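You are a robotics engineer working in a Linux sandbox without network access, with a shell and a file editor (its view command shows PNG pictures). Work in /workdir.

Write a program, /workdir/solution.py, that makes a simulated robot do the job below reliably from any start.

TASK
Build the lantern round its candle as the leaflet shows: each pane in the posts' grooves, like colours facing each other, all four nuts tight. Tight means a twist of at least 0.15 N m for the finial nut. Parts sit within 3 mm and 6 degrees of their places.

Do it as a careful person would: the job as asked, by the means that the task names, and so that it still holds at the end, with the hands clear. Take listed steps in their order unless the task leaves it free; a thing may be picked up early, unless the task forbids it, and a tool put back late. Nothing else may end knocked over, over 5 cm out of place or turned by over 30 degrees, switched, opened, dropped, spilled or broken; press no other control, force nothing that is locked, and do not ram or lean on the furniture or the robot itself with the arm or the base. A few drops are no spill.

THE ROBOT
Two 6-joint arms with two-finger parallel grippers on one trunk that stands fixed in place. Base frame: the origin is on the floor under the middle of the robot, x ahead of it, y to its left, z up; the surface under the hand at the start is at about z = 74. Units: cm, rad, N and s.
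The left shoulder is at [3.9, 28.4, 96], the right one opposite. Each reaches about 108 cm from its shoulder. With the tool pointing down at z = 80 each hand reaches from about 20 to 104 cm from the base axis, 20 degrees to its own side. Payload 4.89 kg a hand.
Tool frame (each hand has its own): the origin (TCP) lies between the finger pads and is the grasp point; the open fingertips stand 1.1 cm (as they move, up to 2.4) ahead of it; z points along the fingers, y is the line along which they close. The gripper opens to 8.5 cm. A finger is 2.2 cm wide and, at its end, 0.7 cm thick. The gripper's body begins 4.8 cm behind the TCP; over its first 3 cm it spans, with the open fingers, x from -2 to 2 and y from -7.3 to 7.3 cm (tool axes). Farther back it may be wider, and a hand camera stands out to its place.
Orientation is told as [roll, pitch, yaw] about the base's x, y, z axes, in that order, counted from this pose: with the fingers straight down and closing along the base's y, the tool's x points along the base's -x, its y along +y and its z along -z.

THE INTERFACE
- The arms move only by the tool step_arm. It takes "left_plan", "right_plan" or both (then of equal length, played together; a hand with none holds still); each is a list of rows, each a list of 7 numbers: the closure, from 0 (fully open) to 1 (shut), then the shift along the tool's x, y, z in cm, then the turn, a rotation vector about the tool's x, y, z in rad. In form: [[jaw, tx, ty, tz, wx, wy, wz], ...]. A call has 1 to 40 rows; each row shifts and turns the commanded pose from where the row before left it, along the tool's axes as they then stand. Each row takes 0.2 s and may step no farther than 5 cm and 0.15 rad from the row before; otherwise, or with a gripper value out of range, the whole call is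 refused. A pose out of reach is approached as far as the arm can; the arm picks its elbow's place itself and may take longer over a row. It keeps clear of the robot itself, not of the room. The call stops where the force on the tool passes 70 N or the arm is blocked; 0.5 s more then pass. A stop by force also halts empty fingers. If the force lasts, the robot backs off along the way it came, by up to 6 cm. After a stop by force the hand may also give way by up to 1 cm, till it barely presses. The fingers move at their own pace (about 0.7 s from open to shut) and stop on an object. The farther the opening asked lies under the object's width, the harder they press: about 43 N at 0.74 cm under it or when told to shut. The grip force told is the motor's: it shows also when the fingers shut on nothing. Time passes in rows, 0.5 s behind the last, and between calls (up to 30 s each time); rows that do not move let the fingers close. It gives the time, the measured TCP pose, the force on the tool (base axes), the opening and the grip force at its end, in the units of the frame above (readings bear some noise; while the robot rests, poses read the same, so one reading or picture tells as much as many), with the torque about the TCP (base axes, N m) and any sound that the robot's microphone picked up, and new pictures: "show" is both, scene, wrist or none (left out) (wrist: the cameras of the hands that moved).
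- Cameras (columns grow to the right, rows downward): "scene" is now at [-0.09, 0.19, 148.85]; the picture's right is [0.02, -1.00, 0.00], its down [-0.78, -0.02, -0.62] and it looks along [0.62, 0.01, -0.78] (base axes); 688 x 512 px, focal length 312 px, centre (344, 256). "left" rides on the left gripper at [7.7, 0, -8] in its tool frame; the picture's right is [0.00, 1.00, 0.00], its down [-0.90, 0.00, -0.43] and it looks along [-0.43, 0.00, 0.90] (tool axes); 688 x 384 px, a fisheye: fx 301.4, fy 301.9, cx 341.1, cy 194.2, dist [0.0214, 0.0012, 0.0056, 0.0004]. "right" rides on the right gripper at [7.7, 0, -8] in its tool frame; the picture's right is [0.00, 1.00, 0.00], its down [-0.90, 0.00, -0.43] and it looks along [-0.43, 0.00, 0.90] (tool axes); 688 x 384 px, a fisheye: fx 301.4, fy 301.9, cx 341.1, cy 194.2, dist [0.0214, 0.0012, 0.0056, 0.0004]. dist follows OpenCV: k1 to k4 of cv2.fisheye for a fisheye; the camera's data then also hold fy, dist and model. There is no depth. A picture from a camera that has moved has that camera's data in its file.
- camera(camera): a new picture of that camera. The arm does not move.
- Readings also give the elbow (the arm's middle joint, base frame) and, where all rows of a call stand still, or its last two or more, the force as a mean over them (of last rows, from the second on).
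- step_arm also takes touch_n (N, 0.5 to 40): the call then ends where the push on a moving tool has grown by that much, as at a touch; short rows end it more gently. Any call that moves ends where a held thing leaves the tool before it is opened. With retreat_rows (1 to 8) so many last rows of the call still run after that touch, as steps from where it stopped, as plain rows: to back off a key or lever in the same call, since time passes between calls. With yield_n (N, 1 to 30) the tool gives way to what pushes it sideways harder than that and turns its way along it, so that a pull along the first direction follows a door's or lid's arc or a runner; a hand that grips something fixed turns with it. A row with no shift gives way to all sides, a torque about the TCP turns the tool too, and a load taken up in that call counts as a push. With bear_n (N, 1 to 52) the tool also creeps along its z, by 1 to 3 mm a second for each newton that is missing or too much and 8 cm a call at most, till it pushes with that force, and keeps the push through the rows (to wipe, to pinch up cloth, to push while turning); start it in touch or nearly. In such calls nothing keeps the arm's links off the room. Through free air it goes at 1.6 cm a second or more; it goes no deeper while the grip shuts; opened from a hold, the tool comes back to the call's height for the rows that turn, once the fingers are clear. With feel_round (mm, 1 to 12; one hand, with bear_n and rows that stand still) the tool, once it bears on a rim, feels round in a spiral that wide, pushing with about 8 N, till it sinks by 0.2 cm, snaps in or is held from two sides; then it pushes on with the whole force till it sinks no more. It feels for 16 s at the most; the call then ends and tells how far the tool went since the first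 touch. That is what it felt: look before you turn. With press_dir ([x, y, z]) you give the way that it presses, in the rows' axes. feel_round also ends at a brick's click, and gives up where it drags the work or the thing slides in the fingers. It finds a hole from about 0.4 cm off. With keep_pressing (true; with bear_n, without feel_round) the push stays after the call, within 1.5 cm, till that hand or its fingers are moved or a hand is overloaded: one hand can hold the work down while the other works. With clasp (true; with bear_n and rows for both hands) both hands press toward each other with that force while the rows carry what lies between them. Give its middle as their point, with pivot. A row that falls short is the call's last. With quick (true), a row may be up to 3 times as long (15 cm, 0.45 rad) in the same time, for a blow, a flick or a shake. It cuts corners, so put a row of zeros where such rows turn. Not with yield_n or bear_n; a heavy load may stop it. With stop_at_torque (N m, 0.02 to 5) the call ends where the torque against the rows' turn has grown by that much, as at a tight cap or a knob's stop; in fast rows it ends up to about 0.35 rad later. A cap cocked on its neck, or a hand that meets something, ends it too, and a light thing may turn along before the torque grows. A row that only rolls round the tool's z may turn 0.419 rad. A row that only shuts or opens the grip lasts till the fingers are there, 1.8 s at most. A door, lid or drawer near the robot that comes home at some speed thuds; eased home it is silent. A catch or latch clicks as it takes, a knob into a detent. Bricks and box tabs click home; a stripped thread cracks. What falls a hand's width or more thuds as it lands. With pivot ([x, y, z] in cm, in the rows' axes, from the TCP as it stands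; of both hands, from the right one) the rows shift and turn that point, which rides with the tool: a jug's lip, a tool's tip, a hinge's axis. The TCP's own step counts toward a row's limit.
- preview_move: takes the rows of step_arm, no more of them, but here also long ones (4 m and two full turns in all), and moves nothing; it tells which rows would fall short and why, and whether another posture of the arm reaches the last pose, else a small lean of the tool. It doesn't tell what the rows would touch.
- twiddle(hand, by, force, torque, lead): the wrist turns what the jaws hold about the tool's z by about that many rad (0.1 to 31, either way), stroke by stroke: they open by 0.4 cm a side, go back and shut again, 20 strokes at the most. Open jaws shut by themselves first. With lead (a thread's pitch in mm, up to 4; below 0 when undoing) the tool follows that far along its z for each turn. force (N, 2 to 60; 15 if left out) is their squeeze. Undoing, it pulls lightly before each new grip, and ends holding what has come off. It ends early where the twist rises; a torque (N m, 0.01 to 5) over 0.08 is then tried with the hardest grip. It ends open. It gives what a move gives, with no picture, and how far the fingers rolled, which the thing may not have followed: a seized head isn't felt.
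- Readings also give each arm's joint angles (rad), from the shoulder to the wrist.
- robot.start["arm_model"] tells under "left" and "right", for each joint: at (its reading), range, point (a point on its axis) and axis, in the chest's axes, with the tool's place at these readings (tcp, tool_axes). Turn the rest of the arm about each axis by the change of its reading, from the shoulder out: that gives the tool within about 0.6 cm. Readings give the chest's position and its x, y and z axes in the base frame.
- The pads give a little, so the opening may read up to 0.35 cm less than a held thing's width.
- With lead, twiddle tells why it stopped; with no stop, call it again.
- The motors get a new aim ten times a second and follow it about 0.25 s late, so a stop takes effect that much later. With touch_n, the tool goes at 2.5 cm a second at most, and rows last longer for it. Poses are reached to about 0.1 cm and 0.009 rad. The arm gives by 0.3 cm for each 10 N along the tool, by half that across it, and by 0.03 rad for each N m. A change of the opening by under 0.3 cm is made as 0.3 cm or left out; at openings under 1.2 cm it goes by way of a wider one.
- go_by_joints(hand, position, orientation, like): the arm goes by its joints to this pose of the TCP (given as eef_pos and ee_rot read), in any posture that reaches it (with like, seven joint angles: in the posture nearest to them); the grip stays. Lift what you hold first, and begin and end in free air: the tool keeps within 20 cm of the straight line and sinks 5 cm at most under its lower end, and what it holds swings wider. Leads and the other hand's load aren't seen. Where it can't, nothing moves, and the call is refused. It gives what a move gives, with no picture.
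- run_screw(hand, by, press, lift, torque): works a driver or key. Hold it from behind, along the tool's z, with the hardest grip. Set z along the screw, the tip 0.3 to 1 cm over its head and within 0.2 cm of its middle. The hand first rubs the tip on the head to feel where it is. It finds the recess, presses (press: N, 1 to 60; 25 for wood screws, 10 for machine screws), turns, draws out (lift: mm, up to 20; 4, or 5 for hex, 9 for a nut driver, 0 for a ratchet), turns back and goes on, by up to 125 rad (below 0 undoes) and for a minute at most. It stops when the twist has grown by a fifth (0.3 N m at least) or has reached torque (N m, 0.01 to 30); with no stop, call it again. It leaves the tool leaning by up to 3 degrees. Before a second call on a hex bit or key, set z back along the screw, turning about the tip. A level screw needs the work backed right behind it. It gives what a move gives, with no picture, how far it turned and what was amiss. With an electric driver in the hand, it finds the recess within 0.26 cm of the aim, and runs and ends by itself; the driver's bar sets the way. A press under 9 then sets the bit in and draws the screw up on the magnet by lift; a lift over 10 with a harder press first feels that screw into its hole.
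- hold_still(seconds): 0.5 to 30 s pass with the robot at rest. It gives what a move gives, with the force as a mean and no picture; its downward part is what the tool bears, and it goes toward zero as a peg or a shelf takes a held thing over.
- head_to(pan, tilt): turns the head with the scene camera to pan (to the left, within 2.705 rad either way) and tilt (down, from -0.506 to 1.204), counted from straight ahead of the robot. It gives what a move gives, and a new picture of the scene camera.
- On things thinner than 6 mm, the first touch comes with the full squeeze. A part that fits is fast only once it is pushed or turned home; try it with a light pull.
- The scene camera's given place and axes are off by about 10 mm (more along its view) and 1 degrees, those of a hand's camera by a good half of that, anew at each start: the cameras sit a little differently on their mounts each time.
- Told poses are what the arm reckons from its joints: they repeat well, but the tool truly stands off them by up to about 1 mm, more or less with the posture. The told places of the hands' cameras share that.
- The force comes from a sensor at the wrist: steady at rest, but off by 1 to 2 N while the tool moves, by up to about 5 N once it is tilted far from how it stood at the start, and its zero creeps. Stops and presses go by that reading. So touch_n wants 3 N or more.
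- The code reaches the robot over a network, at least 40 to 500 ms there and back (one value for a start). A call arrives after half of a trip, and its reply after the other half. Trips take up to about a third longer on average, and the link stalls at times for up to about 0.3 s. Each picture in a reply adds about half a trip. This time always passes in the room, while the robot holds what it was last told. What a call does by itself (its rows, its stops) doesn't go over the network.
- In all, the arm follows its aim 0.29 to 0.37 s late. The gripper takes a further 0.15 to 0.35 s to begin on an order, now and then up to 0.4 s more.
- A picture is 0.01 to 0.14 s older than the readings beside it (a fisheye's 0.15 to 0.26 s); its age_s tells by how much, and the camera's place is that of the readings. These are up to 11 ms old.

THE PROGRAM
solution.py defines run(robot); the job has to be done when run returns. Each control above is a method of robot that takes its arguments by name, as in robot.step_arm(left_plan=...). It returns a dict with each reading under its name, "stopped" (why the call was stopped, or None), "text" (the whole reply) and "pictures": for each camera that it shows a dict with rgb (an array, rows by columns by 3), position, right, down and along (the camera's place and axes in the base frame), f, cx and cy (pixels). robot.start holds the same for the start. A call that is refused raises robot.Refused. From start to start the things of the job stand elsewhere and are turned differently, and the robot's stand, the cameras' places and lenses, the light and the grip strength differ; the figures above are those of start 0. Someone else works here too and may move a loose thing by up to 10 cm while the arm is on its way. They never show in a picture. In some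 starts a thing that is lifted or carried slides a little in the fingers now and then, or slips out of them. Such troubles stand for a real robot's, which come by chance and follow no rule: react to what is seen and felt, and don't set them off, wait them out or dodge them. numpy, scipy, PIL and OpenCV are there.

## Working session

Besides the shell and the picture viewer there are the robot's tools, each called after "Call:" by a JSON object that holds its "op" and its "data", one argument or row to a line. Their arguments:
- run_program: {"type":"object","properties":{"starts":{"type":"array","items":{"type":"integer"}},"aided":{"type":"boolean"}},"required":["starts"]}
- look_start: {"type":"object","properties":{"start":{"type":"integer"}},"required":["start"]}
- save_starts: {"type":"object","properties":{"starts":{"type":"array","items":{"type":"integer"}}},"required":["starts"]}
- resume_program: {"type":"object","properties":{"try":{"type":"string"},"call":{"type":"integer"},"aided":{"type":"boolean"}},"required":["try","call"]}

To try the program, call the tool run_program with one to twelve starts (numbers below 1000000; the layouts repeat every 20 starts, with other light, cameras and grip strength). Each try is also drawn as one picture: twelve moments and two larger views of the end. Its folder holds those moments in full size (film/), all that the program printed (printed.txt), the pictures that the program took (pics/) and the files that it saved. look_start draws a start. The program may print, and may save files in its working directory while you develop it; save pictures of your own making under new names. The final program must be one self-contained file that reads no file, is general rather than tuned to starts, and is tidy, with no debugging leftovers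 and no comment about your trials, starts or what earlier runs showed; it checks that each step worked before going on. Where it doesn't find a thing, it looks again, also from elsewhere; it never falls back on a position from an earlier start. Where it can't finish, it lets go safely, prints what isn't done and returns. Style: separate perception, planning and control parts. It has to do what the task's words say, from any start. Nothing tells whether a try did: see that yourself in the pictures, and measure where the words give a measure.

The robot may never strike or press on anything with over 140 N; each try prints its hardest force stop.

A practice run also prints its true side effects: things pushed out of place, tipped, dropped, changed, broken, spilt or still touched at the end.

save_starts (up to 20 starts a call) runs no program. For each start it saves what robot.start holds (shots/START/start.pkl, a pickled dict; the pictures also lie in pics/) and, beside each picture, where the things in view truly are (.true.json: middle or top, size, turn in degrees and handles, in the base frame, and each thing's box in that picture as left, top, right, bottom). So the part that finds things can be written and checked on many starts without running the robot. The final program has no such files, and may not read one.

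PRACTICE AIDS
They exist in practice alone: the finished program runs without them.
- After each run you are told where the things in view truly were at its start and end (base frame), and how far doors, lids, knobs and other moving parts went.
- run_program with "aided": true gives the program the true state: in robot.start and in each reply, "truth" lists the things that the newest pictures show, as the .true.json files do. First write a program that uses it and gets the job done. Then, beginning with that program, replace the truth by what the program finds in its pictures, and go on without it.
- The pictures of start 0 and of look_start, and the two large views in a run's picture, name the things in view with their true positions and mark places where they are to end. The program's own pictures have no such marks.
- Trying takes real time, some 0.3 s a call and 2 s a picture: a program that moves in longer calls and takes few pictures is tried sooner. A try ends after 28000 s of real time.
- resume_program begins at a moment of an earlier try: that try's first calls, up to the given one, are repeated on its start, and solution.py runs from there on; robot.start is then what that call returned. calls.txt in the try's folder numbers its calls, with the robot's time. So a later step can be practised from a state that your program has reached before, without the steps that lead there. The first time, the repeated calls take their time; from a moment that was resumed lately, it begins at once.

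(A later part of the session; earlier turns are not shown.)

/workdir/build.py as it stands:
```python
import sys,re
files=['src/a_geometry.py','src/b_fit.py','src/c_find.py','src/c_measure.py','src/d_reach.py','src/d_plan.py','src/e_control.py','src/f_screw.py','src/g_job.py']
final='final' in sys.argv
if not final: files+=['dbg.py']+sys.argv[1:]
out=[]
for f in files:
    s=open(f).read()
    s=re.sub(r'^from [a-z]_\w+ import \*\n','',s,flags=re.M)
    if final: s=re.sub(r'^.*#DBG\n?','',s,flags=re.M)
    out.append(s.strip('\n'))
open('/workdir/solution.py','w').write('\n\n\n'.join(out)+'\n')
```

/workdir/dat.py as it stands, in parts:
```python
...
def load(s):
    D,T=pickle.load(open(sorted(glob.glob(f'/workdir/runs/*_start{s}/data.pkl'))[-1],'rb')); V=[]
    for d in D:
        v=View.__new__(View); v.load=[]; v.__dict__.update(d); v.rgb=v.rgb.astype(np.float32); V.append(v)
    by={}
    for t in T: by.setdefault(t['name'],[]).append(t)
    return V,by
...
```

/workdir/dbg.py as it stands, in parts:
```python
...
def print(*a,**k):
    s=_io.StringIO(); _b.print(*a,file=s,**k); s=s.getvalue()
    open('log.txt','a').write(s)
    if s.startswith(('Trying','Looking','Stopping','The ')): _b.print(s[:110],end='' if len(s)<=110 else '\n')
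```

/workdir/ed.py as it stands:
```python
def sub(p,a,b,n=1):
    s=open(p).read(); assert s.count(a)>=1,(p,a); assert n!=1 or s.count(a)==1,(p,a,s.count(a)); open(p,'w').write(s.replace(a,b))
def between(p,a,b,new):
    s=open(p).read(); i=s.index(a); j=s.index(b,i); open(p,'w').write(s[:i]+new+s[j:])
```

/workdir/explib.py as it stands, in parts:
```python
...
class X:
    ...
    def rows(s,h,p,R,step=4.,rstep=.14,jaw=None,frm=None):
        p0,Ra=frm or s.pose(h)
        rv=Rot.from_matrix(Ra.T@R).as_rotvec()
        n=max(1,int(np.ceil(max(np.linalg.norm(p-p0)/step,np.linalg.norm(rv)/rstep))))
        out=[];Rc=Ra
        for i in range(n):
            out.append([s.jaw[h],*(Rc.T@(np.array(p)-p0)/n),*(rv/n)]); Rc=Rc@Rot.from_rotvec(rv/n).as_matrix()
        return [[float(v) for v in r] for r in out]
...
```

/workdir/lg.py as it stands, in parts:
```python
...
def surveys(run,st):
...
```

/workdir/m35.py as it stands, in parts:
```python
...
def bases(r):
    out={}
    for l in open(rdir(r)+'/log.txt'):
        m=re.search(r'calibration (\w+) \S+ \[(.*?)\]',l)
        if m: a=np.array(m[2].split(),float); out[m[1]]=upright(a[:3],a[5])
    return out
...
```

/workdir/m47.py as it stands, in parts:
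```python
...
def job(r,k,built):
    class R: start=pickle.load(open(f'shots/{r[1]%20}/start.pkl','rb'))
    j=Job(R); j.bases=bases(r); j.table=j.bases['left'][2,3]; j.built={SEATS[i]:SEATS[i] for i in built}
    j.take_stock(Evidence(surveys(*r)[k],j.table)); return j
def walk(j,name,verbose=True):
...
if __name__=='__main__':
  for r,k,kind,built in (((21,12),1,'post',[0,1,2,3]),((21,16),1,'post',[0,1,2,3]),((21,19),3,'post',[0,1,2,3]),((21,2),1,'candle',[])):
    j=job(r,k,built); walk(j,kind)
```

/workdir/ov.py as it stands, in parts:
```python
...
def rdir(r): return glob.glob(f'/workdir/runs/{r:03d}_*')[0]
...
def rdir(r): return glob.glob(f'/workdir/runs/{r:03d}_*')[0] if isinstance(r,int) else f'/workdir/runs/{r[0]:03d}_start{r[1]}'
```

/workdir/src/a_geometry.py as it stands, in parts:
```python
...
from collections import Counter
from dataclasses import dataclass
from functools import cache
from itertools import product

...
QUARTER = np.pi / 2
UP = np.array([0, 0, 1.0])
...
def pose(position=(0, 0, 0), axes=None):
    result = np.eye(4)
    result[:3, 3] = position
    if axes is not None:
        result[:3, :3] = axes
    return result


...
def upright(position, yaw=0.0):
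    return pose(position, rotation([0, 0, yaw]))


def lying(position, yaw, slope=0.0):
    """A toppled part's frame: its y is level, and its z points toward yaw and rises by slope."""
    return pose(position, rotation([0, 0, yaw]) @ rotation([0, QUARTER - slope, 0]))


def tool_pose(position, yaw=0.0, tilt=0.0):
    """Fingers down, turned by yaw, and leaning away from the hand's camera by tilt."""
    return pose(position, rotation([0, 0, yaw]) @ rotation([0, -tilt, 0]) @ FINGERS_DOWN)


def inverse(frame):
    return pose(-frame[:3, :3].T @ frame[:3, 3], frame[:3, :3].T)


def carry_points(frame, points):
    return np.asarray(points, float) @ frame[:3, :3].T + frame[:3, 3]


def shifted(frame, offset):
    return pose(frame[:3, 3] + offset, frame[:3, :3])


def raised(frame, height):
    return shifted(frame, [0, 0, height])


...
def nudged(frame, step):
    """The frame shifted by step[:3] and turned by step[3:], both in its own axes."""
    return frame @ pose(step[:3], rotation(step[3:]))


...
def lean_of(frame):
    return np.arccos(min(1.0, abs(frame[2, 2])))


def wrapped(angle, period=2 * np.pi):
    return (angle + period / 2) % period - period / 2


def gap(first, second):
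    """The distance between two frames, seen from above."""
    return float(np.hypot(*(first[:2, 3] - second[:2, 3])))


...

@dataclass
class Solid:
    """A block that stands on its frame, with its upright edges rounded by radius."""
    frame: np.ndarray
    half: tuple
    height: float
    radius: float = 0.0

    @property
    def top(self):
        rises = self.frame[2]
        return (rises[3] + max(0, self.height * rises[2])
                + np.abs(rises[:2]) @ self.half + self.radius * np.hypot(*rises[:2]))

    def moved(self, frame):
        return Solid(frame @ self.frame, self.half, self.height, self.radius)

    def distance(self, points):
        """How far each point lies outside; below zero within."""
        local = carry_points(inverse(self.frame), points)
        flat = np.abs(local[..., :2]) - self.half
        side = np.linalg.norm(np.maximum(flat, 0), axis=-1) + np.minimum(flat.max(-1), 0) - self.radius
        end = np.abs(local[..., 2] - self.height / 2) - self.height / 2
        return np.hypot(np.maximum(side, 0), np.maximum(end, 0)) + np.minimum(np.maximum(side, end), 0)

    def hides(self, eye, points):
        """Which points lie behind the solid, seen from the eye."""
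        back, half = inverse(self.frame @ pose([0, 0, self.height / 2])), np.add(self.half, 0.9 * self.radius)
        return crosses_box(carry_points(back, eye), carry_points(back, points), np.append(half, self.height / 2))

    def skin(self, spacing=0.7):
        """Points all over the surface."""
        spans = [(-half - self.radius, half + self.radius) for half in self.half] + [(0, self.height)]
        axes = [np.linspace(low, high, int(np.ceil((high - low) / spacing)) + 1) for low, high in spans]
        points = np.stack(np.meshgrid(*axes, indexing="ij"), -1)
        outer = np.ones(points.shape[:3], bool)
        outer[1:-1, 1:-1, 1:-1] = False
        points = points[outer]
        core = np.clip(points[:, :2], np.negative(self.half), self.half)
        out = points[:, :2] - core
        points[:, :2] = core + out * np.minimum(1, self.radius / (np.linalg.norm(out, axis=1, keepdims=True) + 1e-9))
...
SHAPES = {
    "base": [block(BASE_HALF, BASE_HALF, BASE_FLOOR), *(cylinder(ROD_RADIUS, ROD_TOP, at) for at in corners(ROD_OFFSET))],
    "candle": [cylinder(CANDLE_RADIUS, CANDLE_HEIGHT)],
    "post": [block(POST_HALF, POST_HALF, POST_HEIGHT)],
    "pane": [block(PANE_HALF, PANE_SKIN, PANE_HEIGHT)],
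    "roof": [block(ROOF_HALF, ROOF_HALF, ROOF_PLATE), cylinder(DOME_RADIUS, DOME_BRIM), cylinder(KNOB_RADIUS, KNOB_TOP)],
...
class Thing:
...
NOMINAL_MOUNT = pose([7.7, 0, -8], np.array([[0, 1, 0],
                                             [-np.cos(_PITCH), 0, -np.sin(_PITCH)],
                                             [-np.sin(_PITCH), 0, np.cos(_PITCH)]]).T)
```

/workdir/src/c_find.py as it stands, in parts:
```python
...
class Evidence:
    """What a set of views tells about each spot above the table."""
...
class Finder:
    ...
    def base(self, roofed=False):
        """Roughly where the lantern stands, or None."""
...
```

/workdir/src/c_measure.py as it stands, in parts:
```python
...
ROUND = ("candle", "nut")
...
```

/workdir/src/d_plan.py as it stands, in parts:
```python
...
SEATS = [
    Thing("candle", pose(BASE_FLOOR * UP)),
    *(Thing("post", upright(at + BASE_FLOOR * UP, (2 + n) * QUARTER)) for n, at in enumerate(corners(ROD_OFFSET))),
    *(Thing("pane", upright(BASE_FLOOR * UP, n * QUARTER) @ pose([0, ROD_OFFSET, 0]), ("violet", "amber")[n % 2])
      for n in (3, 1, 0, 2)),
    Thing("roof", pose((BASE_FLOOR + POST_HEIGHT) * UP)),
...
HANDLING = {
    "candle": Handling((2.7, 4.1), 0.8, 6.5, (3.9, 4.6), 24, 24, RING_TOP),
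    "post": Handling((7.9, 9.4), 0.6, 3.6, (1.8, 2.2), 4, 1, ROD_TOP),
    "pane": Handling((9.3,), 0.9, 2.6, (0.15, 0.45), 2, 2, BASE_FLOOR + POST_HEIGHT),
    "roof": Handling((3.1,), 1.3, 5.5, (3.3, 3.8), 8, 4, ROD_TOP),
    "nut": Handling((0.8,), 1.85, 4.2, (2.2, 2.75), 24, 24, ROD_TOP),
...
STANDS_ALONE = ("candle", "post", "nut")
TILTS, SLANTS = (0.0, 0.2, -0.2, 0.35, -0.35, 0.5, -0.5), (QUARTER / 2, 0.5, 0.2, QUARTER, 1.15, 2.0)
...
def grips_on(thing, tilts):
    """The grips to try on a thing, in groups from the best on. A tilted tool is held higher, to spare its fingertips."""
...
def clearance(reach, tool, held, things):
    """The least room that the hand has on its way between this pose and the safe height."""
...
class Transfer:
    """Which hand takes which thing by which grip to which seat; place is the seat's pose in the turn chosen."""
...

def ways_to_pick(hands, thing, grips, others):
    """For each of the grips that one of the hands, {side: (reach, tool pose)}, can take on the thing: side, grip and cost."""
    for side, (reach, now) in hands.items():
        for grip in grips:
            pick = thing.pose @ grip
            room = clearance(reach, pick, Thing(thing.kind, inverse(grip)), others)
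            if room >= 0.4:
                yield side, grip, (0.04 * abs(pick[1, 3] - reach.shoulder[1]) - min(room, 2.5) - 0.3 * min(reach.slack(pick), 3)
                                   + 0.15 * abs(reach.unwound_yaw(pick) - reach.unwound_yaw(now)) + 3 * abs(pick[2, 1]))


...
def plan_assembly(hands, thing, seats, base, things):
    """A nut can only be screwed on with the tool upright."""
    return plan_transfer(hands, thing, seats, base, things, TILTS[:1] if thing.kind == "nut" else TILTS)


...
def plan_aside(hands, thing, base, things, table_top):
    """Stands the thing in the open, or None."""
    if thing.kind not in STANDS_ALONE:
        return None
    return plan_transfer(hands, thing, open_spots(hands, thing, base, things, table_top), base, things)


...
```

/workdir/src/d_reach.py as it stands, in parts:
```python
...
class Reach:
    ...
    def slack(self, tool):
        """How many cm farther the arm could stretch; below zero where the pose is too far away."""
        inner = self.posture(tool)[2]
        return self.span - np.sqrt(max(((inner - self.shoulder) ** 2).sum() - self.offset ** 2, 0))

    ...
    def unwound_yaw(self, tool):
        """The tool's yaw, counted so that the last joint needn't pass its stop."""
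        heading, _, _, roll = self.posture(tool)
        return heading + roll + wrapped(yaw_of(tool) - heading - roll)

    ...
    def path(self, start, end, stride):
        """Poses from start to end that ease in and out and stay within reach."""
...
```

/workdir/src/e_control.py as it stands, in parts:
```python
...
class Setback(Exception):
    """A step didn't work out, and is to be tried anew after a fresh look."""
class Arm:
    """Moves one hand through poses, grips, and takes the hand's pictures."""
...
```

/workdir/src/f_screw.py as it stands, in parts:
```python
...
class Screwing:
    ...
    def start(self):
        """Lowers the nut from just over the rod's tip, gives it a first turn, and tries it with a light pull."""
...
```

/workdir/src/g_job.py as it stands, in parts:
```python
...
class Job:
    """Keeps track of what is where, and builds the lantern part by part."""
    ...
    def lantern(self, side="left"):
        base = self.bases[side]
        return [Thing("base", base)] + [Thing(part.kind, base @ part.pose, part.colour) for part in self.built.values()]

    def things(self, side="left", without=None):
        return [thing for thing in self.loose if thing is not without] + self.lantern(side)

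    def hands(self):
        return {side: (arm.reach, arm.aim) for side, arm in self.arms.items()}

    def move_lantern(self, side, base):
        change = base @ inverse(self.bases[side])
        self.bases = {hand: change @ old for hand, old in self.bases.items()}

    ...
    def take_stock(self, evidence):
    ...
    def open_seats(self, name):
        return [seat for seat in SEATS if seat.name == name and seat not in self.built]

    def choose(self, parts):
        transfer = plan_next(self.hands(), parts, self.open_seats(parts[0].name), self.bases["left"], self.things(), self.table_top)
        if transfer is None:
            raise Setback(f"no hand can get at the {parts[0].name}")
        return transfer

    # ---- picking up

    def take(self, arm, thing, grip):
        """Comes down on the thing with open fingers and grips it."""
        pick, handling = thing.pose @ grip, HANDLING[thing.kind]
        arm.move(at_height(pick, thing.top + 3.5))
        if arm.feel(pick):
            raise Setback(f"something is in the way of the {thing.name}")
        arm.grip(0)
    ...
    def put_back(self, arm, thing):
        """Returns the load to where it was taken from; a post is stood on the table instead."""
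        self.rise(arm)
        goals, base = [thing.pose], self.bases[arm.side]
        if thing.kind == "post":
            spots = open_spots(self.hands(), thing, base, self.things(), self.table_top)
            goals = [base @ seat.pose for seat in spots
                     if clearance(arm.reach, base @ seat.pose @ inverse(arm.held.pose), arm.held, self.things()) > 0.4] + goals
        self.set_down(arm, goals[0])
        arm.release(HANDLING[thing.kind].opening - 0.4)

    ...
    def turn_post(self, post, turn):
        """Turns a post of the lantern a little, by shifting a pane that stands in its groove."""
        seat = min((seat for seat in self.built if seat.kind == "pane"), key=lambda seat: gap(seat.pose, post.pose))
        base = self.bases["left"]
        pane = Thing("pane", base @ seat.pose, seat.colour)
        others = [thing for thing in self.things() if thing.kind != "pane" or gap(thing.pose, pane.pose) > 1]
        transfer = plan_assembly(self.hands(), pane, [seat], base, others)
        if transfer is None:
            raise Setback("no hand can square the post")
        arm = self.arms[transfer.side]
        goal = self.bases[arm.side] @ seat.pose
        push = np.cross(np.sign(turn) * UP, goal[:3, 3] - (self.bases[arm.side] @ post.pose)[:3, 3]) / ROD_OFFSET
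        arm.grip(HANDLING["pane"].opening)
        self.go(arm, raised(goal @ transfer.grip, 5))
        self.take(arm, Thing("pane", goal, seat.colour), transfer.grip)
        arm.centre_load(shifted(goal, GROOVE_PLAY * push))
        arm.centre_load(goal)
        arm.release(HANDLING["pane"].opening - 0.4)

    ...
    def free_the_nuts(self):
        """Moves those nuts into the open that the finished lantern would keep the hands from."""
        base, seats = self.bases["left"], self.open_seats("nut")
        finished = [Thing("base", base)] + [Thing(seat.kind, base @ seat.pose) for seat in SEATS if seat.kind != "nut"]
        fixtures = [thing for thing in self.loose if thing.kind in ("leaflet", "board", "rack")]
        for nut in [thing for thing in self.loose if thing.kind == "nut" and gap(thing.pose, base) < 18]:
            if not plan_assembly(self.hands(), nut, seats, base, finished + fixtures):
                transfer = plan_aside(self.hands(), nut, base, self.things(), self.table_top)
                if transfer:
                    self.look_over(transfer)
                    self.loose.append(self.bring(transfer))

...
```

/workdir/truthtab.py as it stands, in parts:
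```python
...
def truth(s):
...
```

```bash
cd /workdir; python3 - <<'E'
from ed import *
p='src/d_plan.py'
s=open(p).read(); i=s.index('def ways_to_pick(')
open(p,'w').write(s[:i]+'''@dataclass
class Planner:
    """Finds transfers among the things as they stand. Each method gives the best one of its kind, or None."""
    hands: dict             # for each side, the arm's reach and its tool's pose
    base: np.ndarray
    things: list
    table_top: np.ndarray   # spots well within the table's edge
    margin: float = 0.4     # the room that a hand wants when it picks something up

    def others(self, thing):
        return [other for other in self.things if other is not thing]

    def ways_to_pick(self, thing, grips):
        """For each of the grips that a hand can take on the thing: side, grip and cost."""
        for (side, (reach, now)), grip in product(self.hands.items(), grips):
            pick = thing.pose @ grip
            room = clearance(reach, pick, Thing(thing.kind, inverse(grip)), self.others(thing))
            if room >= self.margin:
                effort = 0.04 * abs(pick[1, 3] - reach.shoulder[1]) + 0.15 * abs(reach.unwound_yaw(pick) - reach.unwound_yaw(now))
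                yield side, grip, effort + 3 * abs(pick[2, 1]) - min(room, 2.5) - 0.3 * min(reach.slack(pick), 3)

    def transfer(self, thing, seats, tilts=TILTS):
        """Brings the thing to one of the seats, by the best grip and then in their order."""
        turns = HANDLING[thing.kind].turns
        for grips in grips_on(thing, tilts):
            picks = list(self.ways_to_pick(thing, grips))
            for seat in seats:
                options, rooms = [], {}
                for (side, grip, cost), turn in product(picks, range(turns)):
                    place = seat.pose @ upright([0, 0, 0], 2 * np.pi * turn / turns)
                    reach, tool = self.hands[side][0], self.base @ place @ grip
                    key = side, *np.round(tool[:3, 1:3].ravel(), 1)
                    if key not in rooms:
                        rooms[key] = clearance(reach, tool, Thing(thing.kind, inverse(grip)), self.others(thing))
                    if rooms[key] > 0.1:
                        effort = (0.1 * abs(reach.unwound_yaw(tool) - reach.unwound_yaw(thing.pose @ grip))
                                  + 0.05 * gap(tool @ NOMINAL_MOUNT, self.base) - min(rooms[key], 1.5))
                        options.append((cost + effort, Transfer(side, thing, grip, seat, place)))
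                if options:
                    return min(options, key=lambda option: option[0])[1]
        return None

    def assembly(self, thing, seats):
        """Brings the thing into the lantern. A nut can only be screwed on with the tool upright."""
        return self.transfer(thing, seats, TILTS[:1] if thing.kind == "nut" else TILTS)

    def open_spots(self, thing, standing=True):
        """Seats for the thing on the table, counted from the base: in the open, and where both hands can reach."""
        shape, spots = SHAPES[thing.kind][0], np.insert(self.table_top[::37], 2, self.base[2, 3], axis=1)
        room = np.min([solid.distance(spots + 0.1 * UP) for other in self.others(thing) for solid in other.solids], 0)
        room = np.minimum(room, np.linalg.norm(spots - self.base[:3, 3], axis=1) - 14) - (not standing) * shape.height / 2
        merit = np.minimum(room, 9) - 0.1 * np.linalg.norm(spots - thing.pose[:3, 3], axis=1)
        handy = [spots[n] for n in np.argsort(-merit) if room[n] > 4 and spots[n, 0] < self.base[0, 3]
                 and all(reach.slack(tool_pose(spots[n] + 25 * UP)) > 3 for reach, _ in self.hands.values())][:60:20]
        if standing:
            places = [upright(spot, turn * QUARTER) for spot in handy for turn in range(1 if thing.kind in ROUND else 4)]
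        else:
            places = [lying(spot + (shape.half[0] + shape.radius) * UP, turn * QUARTER) @ pose(-shape.height / 2 * UP)
                      for spot in handy for turn in (1, 3, 0, 2)]
        return [Thing(thing.kind, inverse(self.base) @ place) for place in places]

    def standing_aside(self, thing):
        """Stands the thing in the open."""
        return self.transfer(thing, self.open_spots(thing)) if thing.kind in STANDS_ALONE else None

    def laying_aside(self, thing):
        """Lays a toppled thing down in the open, in such a way that it can be stood up from there."""
        rest = replace(self, things=self.others(thing))
        seats = [seat for seat in self.open_spots(thing, standing=False)
                 if rest.standing_aside(Thing(thing.kind, self.base @ seat.pose))]
        return self.transfer(thing, seats)

    def making_room(self, thing):
        """Moves a nut away that stands close to the thing."""
        def distance(nut):
            return min(solid.distance(nut.pose[:3, 3]) for solid in thing.solids)

        nuts = sorted((other for other in self.others(thing) if other.kind == "nut"), key=distance)
        return next(filter(None, (self.standing_aside(nut) for nut in nuts if distance(nut) < 6)), None)

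    def next_step(self, parts, seats):
        """Gets one of the parts nearer to one of the seats. Toppled parts go first."""
        toppled, standing = ([part for part in parts if part.toppled == down] for down in (True, False))
        order = ((self.standing_aside, toppled), (self.laying_aside, toppled), (partial(self.assembly, seats=seats), standing),
                 (self.standing_aside, standing), (self.making_room, parts))
        return next(filter(None, (plan(thing) for plan, group in order for thing in group)), None)
''')
sub('src/a_geometry.py','import dataclass\n','import dataclass, replace\n')
sub('src/a_geometry.py','import cache\n','import cache, partial\n')
p='src/g_job.py'
between(p,'    def hands(self)','    def move_lantern','''    def planner(self, things=None):
        hands = {side: (arm.reach, arm.aim) for side, arm in self.arms.items()}
        return Planner(hands, self.bases["left"], things or self.things(), self.table_top)

''')
between(p,'    def choose(','    # ---- picking','''    def choose(self, parts):
        """The next transfer for these parts; where there is no other, one that leaves the hand hardly any room."""
        planner, seats = self.planner(), self.open_seats(parts[0].name)
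        transfer = planner.next_step(parts, seats) or replace(planner, margin=0.05).next_step(parts, seats)
        if transfer is None:
            raise Setback(f"no hand can get at the {parts[0].name}")
        return transfer

''')
sub(p,'''            spots = open_spots(self.hands(), thing, base, self.things(), self.table_top)
            goals = [base @ seat.pose for seat in spots
''','''            goals = [base @ seat.pose for seat in self.planner().open_spots(thing)
''')
sub(p,"plan_assembly(self.hands(), pane, [seat], base, others)","self.planner(others).assembly(pane, [seat])")
sub(p,"plan_assembly(self.hands(), nut, seats, base, finished + fixtures)","self.planner(finished + fixtures).assembly(nut, seats)")
sub(p,"plan_aside(self.hands(), nut, base, self.things(), self.table_top)","self.planner().standing_aside(nut)")
E
sed -i "s/((21,19),3,'post',\[0,1,2,3\])/((21,19),3,'post',[0,1])/" m47.py; grep -n "seated\|from" runs/021_start19/log.txt | head -12;  python3 m47.py | grep -v "^posts\|^roof\|^board\|^rack\|^pane\|^post\|stock" | cut -c1-200
```

```text
30:   t=336.3 right candle from [85.231 -5.689] yaw -2.36 tilt 0.0 to [0.  0.  1.2]
37:      seated [-0.031  0.134  0.   ]
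40:   t=412.1 left post from [85.577 27.509] yaw -1.55 tilt 0.0 to [5.2 5.2 1.2]
56:   t=537.8 left post from [85.667 20.885] yaw 0.01 tilt 0.0 to [5.2 5.2 1.2]
63:      seated [-0.03   0.097  0.001]
66:   t=609.3 left post from [78.95  27.339] yaw 1.59 tilt 0.0 to [-5.2  5.2  1.2]
72:      seated [ 0.056  0.089 -0.021]
75:   t=656.2 left post from [79.046 20.724] yaw 1.59 tilt 0.0 to [-5.2 -5.2  1.2]
81:      seated [ 0.01  -0.001  0.008]

    left post pick [68.159 27.835 76.885] z [-0.585  0.395 -0.709] -> [54.75  27.25  73.934]  toolz [ 0.707  0.    -0.707]  0.2
    left post pick [54.75  27.25  82.434] z [ 0.  0. -1.] -> [71.173 -7.765 75.134]  toolz [ 0.  0. -1.] SEAT 0.4

    left post pick [43.495 39.694 77.047] z [ 0.055 -0.707 -0.705] -> [41.5  31.25 74.07]  toolz [ 0.707  0.    -0.707]  0.1
    left post pick [41.5  31.25 82.57] z [ 0.  0. -1.] -> [76.159 -2.743 75.27 ]  toolz [ 0.  0. -1.] SEAT 0.3
    left post pick [85.55 20.7  83.89] z [ 0.  0. -1.] -> [65.777 12.712 75.19 ]  toolz [ 0.  0. -1.] SEAT 0.2
      wick -0.02      wick 0.83
    left nut pick [60.5   18.    76.717] z [ 0.  0. -1.] -> [46.5   13.5   74.067]  toolz [ 0.  0. -1.]  24.9
    left candle pick [59.509 13.57  77.258] z [ 0.004 -0.002 -1.   ] -> [48.    -2.475 76.267] lying toolz [-0.  0. -1.]  14.2
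    left candle pick [48.     1.532 76.974] z [-0.    -0.707 -0.707] -> [48.75  -1.75  74.067]  toolz [-0.5   -0.5   -0.707]  0.8
    right candle pick [48.75  -1.75  77.567] z [ 0.  0. -1.] -> [71.044 12.457 75.267]  toolz [ 0.  0. -1.] SEAT 1.7
```

```bash
cd /workdir; sed -i "s/((21,19),3,'post',\[0,1\]),((21,2),1,'candle',\[\])/((21,19),3,'post',[0]),((21,19),4,'post',[0,1,2,3])/" m47.py; python3 m47.py | grep -v "^posts\|^roof\|^board\|^rack\|^pane\|^post\|stock" | cut -c1-200 | tail -7; cat truthtab.py | head -30; ls shots; cat t_twist.py
```

```text
    left post pick [54.431 15.264 77.711] z [ 0.002 -0.014 -1.   ] -> [42.75 11.5  74.99] lying toolz [-0.  0. -1.]  4.8
    left post pick [42.75  20.909 76.899] z [-0.    -0.707 -0.707] -> [43.   12.   73.99]  toolz [ 0.     0.707 -0.707]  0.2
    left post pick [43.   12.   82.49] z [ 0.  0. -1.] -> [76.177 12.702 75.19 ]  toolz [ 0.  0. -1.] SEAT 0.4

    left post pick [54.438 15.101 77.764] z [ 0.001  0.047 -0.999] -> [42.5  10.   74.99] lying toolz [-0.  0. -1.]  4.9
    left post pick [42.5   19.409 76.899] z [-0.    -0.707 -0.707] -> [42.75 10.5  73.99]  toolz [ 0.     0.707 -0.707]  0.3
    left post pick [42.75 10.5  82.49] z [ 0.  0. -1.] -> [76.167  2.302 75.19 ]  toolz [ 0.  0. -1.] SEAT 0.5
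import json,glob
def truth(s):
    T={}
    for f in glob.glob(f'/workdir/shots/{s}/pics/*.true.json'):
        for t in json.load(open(f))['things']:
            T[(t['name'],tuple(t['centre']))]=t
    by={}
    for k,t in sorted(T.items()):
        by.setdefault(t['name'],[]).append(t)
    return by
if __name__=='__main__':
  for s in range(20):
    by=truth(s)
    f=lambda n:' '.join('(%.0f,%.0f%s)'%(t['centre'][0],t['centre'][1],'' if n in('finial nut','lantern candle') else ',%d'%t['yaw']) for t in by.get(n,[]))
    print(s,'B',f('lantern base'),'PB',f('peg board'),'RK',f('pane rack'),'RF',f('lantern roof'),'C',f('lantern candle'),'N',f('finial nut'),[k for k in by if k not in('lantern base','peg board','pane rack','lantern roof','lantern candle','finial nut','amber pane','violet pane','grooved post')], set(tuple(t['size']) for l in by.values() for t in l if t['name'] in ('lantern candle','grooved post','amber pane')))
0
1
10
11
12
13
14
15
16
17
18
19
2
3
4
5
6
7
8
9
_sq=Job.square_posts
def _sq2(self):
    global GROOVE_PLAY
    if int(abs(self.arms['left'].robot.start['left_eef_pos'][0])*100)%3==0 and not hasattr(self,'_tw'):
        self._tw=1; GROOVE_PLAY=0.22; print('FORCED TWIST')
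        self.turn_post(SEATS[1+int(abs(self.arms['left'].robot.start['left_eef_pos'][1])*100)%4],1); GROOVE_PLAY=0.11
    return _sq(self)
Job.square_posts=_sq2
```

```bash
cd /workdir; grep -l truthtab *.py; python3 -c "
from truthtab import *
for k,v in truth(0).items(): print(k,v[0])"
```

```text
amber pane {'name': 'amber pane', 'centre': [63.5, -23.3, 80.2], 'size': [9.0, 0.3, 10.8], 'yaw': -1.0, 'tilt': 0, 'foot_top_z': [74.8, 85.6], 'box': [-2, 87, 44, 168]}
finial nut {'name': 'finial nut', 'centre': [44.5, -11.0, 75.1], 'size': [2.6, 2.6, 2.2], 'yaw': -150.0, 'tilt': 0, 'foot_top_z': [74.0, 76.2], 'box': [97, -49, 130, -15]}
grooved post {'name': 'grooved post', 'centre': [67.8, 24.4, 80.9], 'size': [2.0, 2.0, 11.0], 'yaw': -53.0, 'tilt': 0, 'foot_top_z': [75.4, 86.4], 'box': [374, 114, 420, 170]}
lantern candle {'name': 'lantern candle', 'centre': [44.0, -25.2, 76.9], 'size': [4.4, 4.4, 5.8], 'yaw': -9.0, 'tilt': 0, 'foot_top_z': [74.0, 79.8], 'box': [9, -49, 74, 27]}
lantern roof {'name': 'lantern roof', 'centre': [46.1, 6.1, 76.1], 'size': [13.2, 13.2, 4.2], 'yaw': 128.0, 'tilt': 0, 'foot_top_z': [74.0, 78.2], 'box': [141, -124, 316, 40]}
pane rack {'name': 'pane rack', 'centre': [63.5, -25.3, 75.7], 'size': [16.0, 10.0, 3.4], 'yaw': -91.0, 'tilt': 0, 'foot_top_z': [74.0, 77.4], 'box': [9, 66, 111, 157]}
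peg board {'name': 'peg board', 'centre': [72.4, 23.7, 75.5], 'size': [12.0, 12.0, 3.0], 'yaw': -53.0, 'tilt': 0, 'foot_top_z': [74.0, 77.0], 'box': [310, 93, 441, 217]}
violet pane {'name': 'violet pane', 'centre': [63.3, -31.3, 80.2], 'size': [9.0, 0.3, 10.8], 'yaw': -1.0, 'tilt': 0, 'foot_top_z': [74.8, 85.6], 'box': [-15, 93, 22, 168]}
```

```bash
cd /workdir; cat > m49.py <<'E'
from m47 import *
from truthtab import truth
import sys
top=job((21,12),0,[]).table_top
KIND={'lantern base':'base','peg board':'board','pane rack':'rack','lantern roof':'roof','lantern candle':'candle','finial nut':'nut','amber pane':'pane','violet pane':'pane','grooved post':'post'}
def scene(s,rng):
    class R: start=pickle.load(open(f'shots/{s}/start.pkl','rb'))
    j=Job(R); j.table=74; j.table_top=top
    for name,l in truth(s).items():
        if name not in KIND: continue
        k=KIND[name]
        for t in l:
            yaw=np.radians(t['yaw'])+(QUARTER if k=='rack' else 0)+(rng.integers(4)*QUARTER if k=='post' else 0)
            T=upright([*t['centre'][:2],t['foot_top_z'][0]],wrapped(yaw,QUARTER) if k=='base' else yaw)
            if k=='base': j.bases={'left':T,'right':T}
            else: j.loose.append(Thing(k,T,name.split()[0] if k=='pane' else ''))
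    j.loose.append(Thing('leaflet',shifted(j.bases['left'],[19.2,0,0])))
    return j
if __name__=='__main__':
  print()
  for s in range(20):
    j=scene(s,np.random.default_rng(s)); out=[]; t=time.time()
    for name in ['candle']+['post']*4+[x.name for x in SEATS[5:10]]:
        try:
            tr,n=walk(j,name,False); c=carry_points(tr.grip,UP*HANDLING[tr.thing.kind].ahead)[2]
            out.append('%s%s%.1f/%.1f'%('*'*n,name[0],c,lean_of(tr.grip)))
        except (Setback,IndexError) as e: out.append('FAIL '+name)
    print(s,*out,round(time.time()-t),flush=True)
E
python3 m49.py | tail -20
```

```text
roof 0.78
board 0.75
rack 0.53
posts [0.81, 0.68, 0.68, 0.79]
pane violet 0.97 -0.1; -0.5; pane violet 0.98 0.0; -0.5; pane amber 0.94 -0.0; -0.2; pane amber 0.94 -0.6; -0.2; candle 0.67; nut 0.84; nut 0.65; nut 0.64; nut 0.62; 
      stock [('leaflet', 85.8, -3.2), ('roof', 40.0, 14.2), ('board', 69.2, 17.5), ('rack', 75.0, -27.5), ('post', 72.0, 21.3), ('post', 65.5, 20.2), ('post', 66.5, 13.7), ('post', 73.0, 14.8), ('violet pane', 74.2, -33.6), ('violet pane', 74.4, -29.5), ('amber pane', 74.9, -25.5), ('amber pane', 75.1, -22.1), ('candle', 59.8, -15.0), ('nut', 75.5, -38.8), ('nut', 55.0, -24.2), ('nut', 76.5, -4.8), ('nut', 53.5, -5.0)]
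Traceback (most recent call last):
  File "/workdir/m49.py", line 22, in <module>
    j=scene(s,np.random.default_rng(s)); out=[]; t=time.time()
  File "/workdir/m49.py", line 17, in scene
    j.loose.append(Thing('leaflet',shifted(j.bases['left'],[19.2,0,0])))
                                           ~~~~~~~^^^^^^^^
KeyError: 'left'
```

```bash
cd /workdir; python3 truthtab.py | cut -c1-230; grep -h "calibration left" runs/0{19,20,21}*/log.txt /dev/null | head -0; for d in runs/0{19,20,21}_*; do echo $d $(grep -h "calibration left" $d/log.txt 2>/dev/null| head -1 | cut -c1-75) $(grep -m1 stock $d/log.txt 2>/dev/null | cut -c1-45); done
```

```text
0 B  PB (72,24,-53) RK (64,-25,-91) RF (46,6,128) C (44,-25) N (44,-11) (54,-15) (66,11) (72,-18) [] {(9.0, 0.3, 10.8), (2.0, 2.0, 11.0), (4.4, 4.4, 5.8)}
1 B (76,-2,-90) PB  RK (75,-23,-86) RF (68,21,129) C (57,-5) N (48,-27) (71,-35) (85,-38) (86,-16) [] {(9.0, 0.3, 10.8), (2.0, 2.0, 11.0), (4.4, 4.4, 5.8)}
2 B (71,12,-90) PB  RK (77,-9,-74) RF (49,31,-133) C (53,16) N (61,18) (82,15) (83,4) (87,-8) [] {(9.0, 0.3, 10.8), (2.0, 2.0, 11.0), (4.4, 4.4, 5.8)}
3 B  PB (77,21,-61) RK (84,-21,-86) RF (54,12,97) C (56,-2) N (57,-24) (63,-11) (66,-24) (71,-16) [] {(9.0, 0.3, 10.8), (2.0, 2.0, 11.0), (4.4, 4.4, 5.8)}
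4 B (66,2,-90) PB (70,17,-94) RK  RF (49,21,-4) C (56,-33) N (48,-13) (54,-13) (67,-12) (69,-32) [] {(9.0, 0.3, 10.8), (2.0, 2.0, 11.0), (4.4, 4.4, 5.8)}
5 B  PB (86,23,-77) RK  RF (57,20,68) C (60,-8) N (52,-5) (67,-35) (72,14) (89,-5) [] {(9.0, 0.3, 10.8), (2.0, 2.0, 11.0), (4.4, 4.4, 5.8)}
6 B  PB (67,23,-86) RK (74,-21,-64) RF (45,6,-57) C (59,-24) N (42,-24) (58,-13) (61,-30) (78,-2) [] {(9.0, 0.3, 10.8), (2.0, 2.0, 11.0), (4.4, 4.4, 5.8)}
7 B (76,12,-90) PB  RK (80,-6,-95) RF (60,35,-37) C (83,-27) N (60,-24) (62,-15) (66,-1) (71,-14) [] {(9.0, 0.3, 10.8), (2.0, 2.0, 11.0), (4.4, 4.4, 5.8)}
8 B  PB (72,33,-81) RK (74,-12,-125) RF (45,33,-167) C (52,20) N (45,10) (48,-18) (48,-3) (57,-9) [] {(9.0, 0.3, 10.8), (2.0, 2.0, 11.0), (4.4, 4.4, 5.8)}
9 B  PB (70,18,-81) RK (73,-15,-96) RF (55,20,92) C (45,-15) N (61,-9) (62,-18) (74,-32) (85,2) [] {(9.0, 0.3, 10.8), (2.0, 2.0, 11.0), (4.4, 4.4, 5.8)}
10 B  PB (74,13,-82) RK (68,-22,-114) RF (58,17,-95) C (56,-22) N (52,-0) (65,-34) (70,-38) (80,-19) [] {(9.0, 0.3, 10.8), (2.0, 2.0, 11.0), (4.4, 4.4, 5.8)}
11 B  PB (73,18,-105) RK (75,-22,-84) RF (46,15,110) C (61,-32) N (52,-3) (62,-17) (79,-6) (86,-32) [] {(9.0, 0.3, 10.8), (2.0, 2.0, 11.0), (4.4, 4.4, 5.8)}
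12 B  PB (69,17,-81) RK (75,-28,-95) RF (40,14,131) C (59,-16) N (53,-6) (55,-24) (76,-39) (76,-5) [] {(9.0, 0.3, 10.8), (2.0, 2.0, 11.0), (4.4, 4.4, 5.8)}
13 B  PB  RK (78,-29,-116) RF (63,18,-70) C (93,-30) N (61,-23) (66,-2) (93,-14) (102,-41) [] {(9.0, 0.3, 10.8), (2.0, 2.0, 11.0), (4.4, 4.4, 5.8)}
14 B (66,-2,-90) PB  RK (66,-30,-105) RF (53,23,-157) C (48,-40) N (48,-5) (52,-13) (60,11) (72,-14) [] {(9.0, 0.3, 10.8), (2.0, 2.0, 11.0), (4.4, 4.4, 5.8)}
15 B (71,8,-90) PB  RK (67,-16,-88) RF (57,29,109) C (84,5) N (44,-7) (79,-26) (85,-5) (95,-23) [] {(9.0, 0.3, 10.8), (2.0, 2.0, 11.0), (4.4, 4.4, 5.8)}
16 B  PB (80,24,-56) RK (67,-17,-54) RF (58,22,-154) C (48,7) N (53,-25) (54,-2) (56,10) (59,-2) [] {(9.0, 0.3, 10.8), (2.0, 2.0, 11.0), (4.4, 4.4, 5.8)}
17 B (71,8,-90) PB (77,30,-58) RK  RF (49,17,-110) C (71,-11) N (44,-21) (51,-17) (60,-12) (85,10) [] {(9.0, 0.3, 10.8), (2.0, 2.0, 11.0), (4.4, 4.4, 5.8)}
18 B (76,8,-90) PB  RK (77,-10,-92) RF (62,35,-100) C (88,11) N (57,-20) (58,3) (64,-3) (74,-30) [] {(9.0, 0.3, 10.8), (2.0, 2.0, 11.0), (4.4, 4.4, 5.8)}
19 B (71,8,-90) PB  RK (74,-12,-90) RF (59,35,80) C (85,-6) N (50,1) (57,-18) (58,12) (58,18) [] {(9.0, 0.3, 10.8), (2.0, 2.0, 11.0), (4.4, 4.4, 5.8)}
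runs/019_start1 calibration left 0.9437689969604863 [76.003 -2.505 74.023 0. 0. stock [('leaflet', 95.2, -2.5), ('board
runs/019_start2 calibration left 0.9567131327953045 [71.056 12.465 74.031 0. 0. stock [('leaflet', 90.2, 12.5), ('board
runs/019_start3 calibration left 0.9567198177676538 [76.031 -2.467 74.054 0. 0. stock [('leaflet', 94.5, 8.5), ('board'
runs/019_start4 calibration left 0.9635658914728682 [65.973 2.505 74.048 0. 0. stock [('leaflet', 84.8, -2.0), ('board
runs/019_start5 calibration left 0.9429657794676806 [76.059 -2.481 74.067 0. 0. stock [('leaflet', 95.8, -4.5), ('board
runs/019_start6 calibration left 0.975724353954581 [66.103 2.563 74.138 0. 0. stock [('leaflet', 84.8, -2.5), ('roof'
runs/019_start7 calibration left 0.9596602972399151 [75.941 12.418 74.095 0. 0. stock [('leaflet', 95.0, 0.8), ('roof',
runs/019_start8 calibration left 0.9635787806809184 [66.001 7.477 74.053 0. 0. stock [('leaflet', 85.5, 6.0), ('board'
runs/020_start10 calibration left 0.9683184402924452 [66.015 -2.499 74.059 0. 0. stock [('leaflet', 85.5, -2.2), ('roof'
runs/020_start11 calibration left 0.9699186991869919 [65.902 -2.523 74.06 0. 0. stock [('leaflet', 84.0, -5.0), ('board
runs/020_start13 calibration left 0.9814066289409863 [81.049 -7.473 74.073 0. 0. stock [('leaflet', 101.0, -7.8), ('boar
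runs/020_start3 calibration left 0.976461655277145 [76.034 -2.489 74.008 0. 0. stock [('leaflet', 94.5, 8.5), ('board'
runs/020_start4 calibration left 0.9836956521739131 [65.97 2.498 74.086 0. 0. stock [('leaflet', 84.8, -2.0), ('board
runs/020_start5 calibration left 0.9574468085106383 [76.063 -2.472 74.092 0. 0. stock [('leaflet', 95.8, -4.5), ('board
runs/020_start8 calibration left 0.9683794466403162 [65.984 7.468 74.062 0. 0. stock [('leaflet', 85.5, 6.0), ('board'
runs/020_start9 calibration left 0.9723674383868559 [70.979 2.416 73.956 0. 0. stock [('leaflet', 89.0, 0.8), ('board'
runs/021_start0 calibration left 0.9612034837688044 [65.964 -2.512 74.008 0. 0. stock [('leaflet', 84.8, -3.5), ('roof'
runs/021_start1 calibration left 0.9726443768996961 [76.009 -2.512 74.041 0. 0.
runs/021_start12 calibration left 0.9779802581624905 [65.978 -2.56 73.934 0. 0. stock [('leaflet', 85.2, -4.0), ('roof'
runs/021_start14
runs/021_start15 calibration left 0.9755911517925248 [70.959 7.487 74.038 0. 0. stock [('leaflet', 89.8, 5.0), ('board'
runs/021_start16 calibration left 0.9766037735849057 [70.964 2.462 74.07 0. 0. stock [('leaflet', 90.2, 2.5), ('roof',
runs/021_start17 calibration left 0.9626524390243902 [71.056 7.462 73.941 0. 0. stock [('leaflet', 90.2, 7.5), ('board'
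runs/021_start18 calibration left 0.9624277456647399 [76.039 7.483 74.007 0. 0. stock [('leaflet', 95.8, 10.8), ('board
runs/021_start19 calibration left 0.9571865443425076 [70.972 7.507 73.99 0. 0. stock [('leaflet', 90.2, 7.5), ('board'
runs/021_start2 calibration left 0.9816983894582724 [71.044 12.457 74.067 0. 0. stock [('leaflet', 90.2, 12.5), ('board
runs/021_start6 calibration left 0.9840255591054313 [66.108 2.564 74.131 0. 0.
runs/021_start7 calibration left 0.9688826025459689 [75.958 12.41 74.083 0. 0.
```

```bash
cd /workdir; cat > m49.py <<'E'
from m47 import *
import os,io,contextlib
RUNS=[(21,0),(19,1),(21,2),(20,3),(20,4),(20,5),(19,6),(19,7),(20,8),(20,9),(20,10),(20,11),(21,12),(20,13),(21,15),(21,16),(21,17),(21,18),(21,19)]
def fresh(r):
    class R: start=pickle.load(open(f'shots/{r[1]%20}/start.pkl','rb'))
    j=Job(R); j.bases=bases(r); j.table=j.bases['left'][2,3]; return j
if not os.path.exists('scenes.pkl'):
    S={}
    for r in RUNS:
        j=fresh(r); vs=surveys(*r)[0]; M={}
        for m in re.finditer(r'calibration (\w+) \S+ \[.*?\] \[(.*?)\]',open(rdir(r)+'/log.txt').read()): M[m[1]]=nudged(NOMINAL_MOUNT,np.array(m[2].split(),float))
        for v in vs: v.camera=v.tool@M[v.side]
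        with contextlib.redirect_stdout(io.StringIO()): j.take_stock(Evidence(vs,j.table))
        S[r]=([(t.kind,t.pose,t.colour) for t in j.loose],j.table_top)
    pickle.dump(S,open('scenes.pkl','wb'))
S=pickle.load(open('scenes.pkl','rb'))
def scene(r):
    j=fresh(r); j.loose=[Thing(k,p.copy(),c) for k,p,c in S[r][0]]; j.table_top=S[r][1]; return j
if __name__=='__main__':
  for r in RUNS:
    j=scene(r); rng=np.random.default_rng(r[1]); out=[]; t=time.time()
    for th in j.loose:
        if th.kind=='post': th.pose=th.pose@upright([0,0,0],QUARTER*rng.integers(4))
    for name in ['candle']+['post']*4+[x.name for x in SEATS[5:10]]:
        try:
            tr,n=walk(j,name,False); c=carry_points(tr.grip,UP*HANDLING[tr.thing.kind].ahead)[2]
            out.append('%s%s%.1f/%.1f'%('*'*n,name[0],c,lean_of(tr.grip)))
        except (Setback,IndexError) as e: out.append('FAIL '+name)
    print(r[1],*out,round(time.time()-t),flush=True)
E
timeout 570 python3 m49.py | tail -20
```

```text
0 c2.7/0.0 p7.9/0.0 p7.9/0.0 p7.9/0.0 p7.9/0.0 a9.3/0.0 a9.3/0.0 v9.3/0.0 v9.3/0.0 r3.1/0.0 5
1 c2.7/0.0 p7.9/0.0 p7.9/0.0 p7.9/0.0 p8.1/0.2 a9.3/0.0 a9.3/0.0 v9.3/0.0 v9.3/0.0 r3.1/0.0 4
2 c2.7/0.0 p7.9/0.0 p7.9/0.0 p7.9/0.0 p7.9/0.0 a9.3/0.0 a9.3/0.0 v9.3/0.0 v9.5/0.2 r3.1/0.0 5
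3 c2.7/0.0 p7.9/0.0 p7.9/0.0 p7.9/0.0 p8.1/0.2 a9.3/0.0 a9.3/0.0 v9.3/0.0 v9.3/0.0 r3.1/0.0 5
4 c2.7/0.0 p7.9/0.0 p7.9/0.0 p7.9/0.0 p7.9/0.0 a9.3/0.0 a9.3/0.0 v9.3/0.0 v9.3/0.0 r3.1/0.0 5
5 c2.7/0.0 p7.9/0.0 p7.9/0.0 p7.9/0.0 p8.1/0.2 a9.3/0.0 a9.3/0.0 v9.3/0.0 v9.3/0.0 r3.1/0.0 5
6 c2.7/0.0 p7.9/0.0 p7.9/0.0 p7.9/0.0 p7.9/0.0 a9.3/0.0 a9.3/0.0 v9.3/0.0 v9.3/0.0 r3.1/0.0 5
7 c2.7/0.0 p7.9/0.0 p7.9/0.0 p7.9/0.0 p7.9/0.0 a9.3/0.0 a9.3/0.0 v9.3/0.0 v9.5/0.2 r3.1/0.0 3
8 c2.7/0.0 p7.9/0.0 p7.9/0.0 p7.9/0.0 p7.9/0.0 a9.3/0.0 a9.3/0.0 v9.3/0.0 v9.3/0.0 r3.1/0.0 5
9 c2.7/0.0 p7.9/0.0 p7.9/0.0 p7.9/0.0 p7.9/0.0 a9.3/0.0 a9.3/0.0 v9.3/0.0 v9.3/0.0 r3.1/0.0 5
10 c2.7/0.0 p7.9/0.0 p7.9/0.0 p7.9/0.0 p7.9/0.0 a9.3/0.0 a9.3/0.0 v9.3/0.0 v9.3/0.0 r3.1/0.0 5
11 c2.7/0.0 p7.9/0.0 p7.9/0.0 p7.9/0.0 p7.9/0.0 a9.3/0.0 a9.3/0.0 v9.3/0.0 v9.3/0.0 r3.1/0.0 3
12 c2.7/0.0 p7.9/0.0 p7.9/0.0 p7.9/0.0 p7.9/0.0 a9.3/0.0 a9.3/0.0 v9.3/0.0 v9.3/0.0 r3.1/0.0 4
13 c2.7/0.0 p7.9/0.0 p8.2/0.4 p8.1/0.2 *p7.9/0.0 a9.3/0.0 a9.5/0.2 v9.3/0.0 v9.3/0.0 r3.1/0.0 5
15 c2.7/0.0 p7.9/0.0 p7.9/0.0 p7.9/0.0 p7.9/0.0 a9.3/0.0 a9.3/0.0 v9.3/0.0 v9.3/0.0 r3.1/0.0 4
16 c2.7/0.0 p7.9/0.0 p7.9/0.0 p7.9/0.0 p7.9/0.0 a9.3/0.0 a9.3/0.0 v9.3/0.0 v9.3/0.0 r3.1/0.0 4
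17 c2.7/0.0 p7.9/0.0 p7.9/0.0 p7.9/0.0 p7.9/0.0 a9.3/0.0 a9.3/0.0 v9.3/0.0 v9.3/0.0 r3.1/0.0 3
18 c2.7/0.0 p7.9/0.0 p7.9/0.0 p7.9/0.0 p7.9/0.0 a9.3/0.0 a9.3/0.0 v9.3/0.0 v9.5/0.2 r3.1/0.0 2
19 c2.7/0.0 p7.9/0.0 p7.9/0.0 p7.9/0.0 p7.9/0.0 a9.3/0.0 a9.3/0.0 v9.3/0.0 v9.3/0.0 r3.1/0.0 2
```

```bash
cd /workdir; cat > t_drop.py <<'E'
# practice hook: lets parts fall or sit shallow on purpose
DROP={'candle':[1],'post':[1,4]}; SHALLOW={'candle':[2,3,4,5],'post':[3,6,7,8]}; END='amber pane'
_rng=[None]; _picks=Counter()
_take=Job.take
def _take2(self,arm,thing,grip):
    if _rng[0] is None: _rng[0]=np.random.default_rng(int(abs(arm.robot.start['left_eef_pos'][0])*100+abs(arm.robot.start['right_eef_pos'][1])*1e4))
    r=_rng[0]; d=0
    if not thing.toppled:
        _picks[thing.kind]+=1
        if _picks[thing.kind] in SHALLOW.get(thing.kind,()): d=r.choice([0.5,1.2,2.3,3.0]); print('SHALLOW',d)
    _take(self,arm,thing,raised(grip,d))
    arm.held.pose=pose(d*inverse(grip)[:3,2])@arm.held.pose
    if not thing.toppled and _picks[thing.kind] in DROP.get(thing.kind,()): arm._drop=r.integers(6,22); print('DROP at row',arm._drop)
Job.take=_take2
_send=Arm.send
def _send2(self,rows,**o):
    n=getattr(self,'_drop',None)
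    if n is None or not self.held: return _send(self,rows,**o)
    if n>=len(rows): self._drop-=len(rows); return _send(self,rows,**o)
    self._drop=None; j=1-(self.opening+1.0)/8.5
    plan=[[1.0 if k<n else j,*map(float,row)] for k,row in enumerate(rows[:n+5])]
    self.reading=self.robot.step_arm(**{self.side+'_plan':plan}); print('DROPPED at',self.pose[:3,3])
    self.aim=self.pose
    return _send(self,[self.STILL])
Arm.send=_send2
_fill=Job.fill
def _fill2(self,name):
    if name==END: raise robot_Refused[0]('test over')
    return _fill(self,name)
Job.fill=_fill2
robot_Refused=[None]; _run=run
def run(robot):
    robot_Refused[0]=robot.Refused; _run(robot)
E
python3 build.py t_drop.py; python3 -c "import solution"
```

```text
(no output)
```

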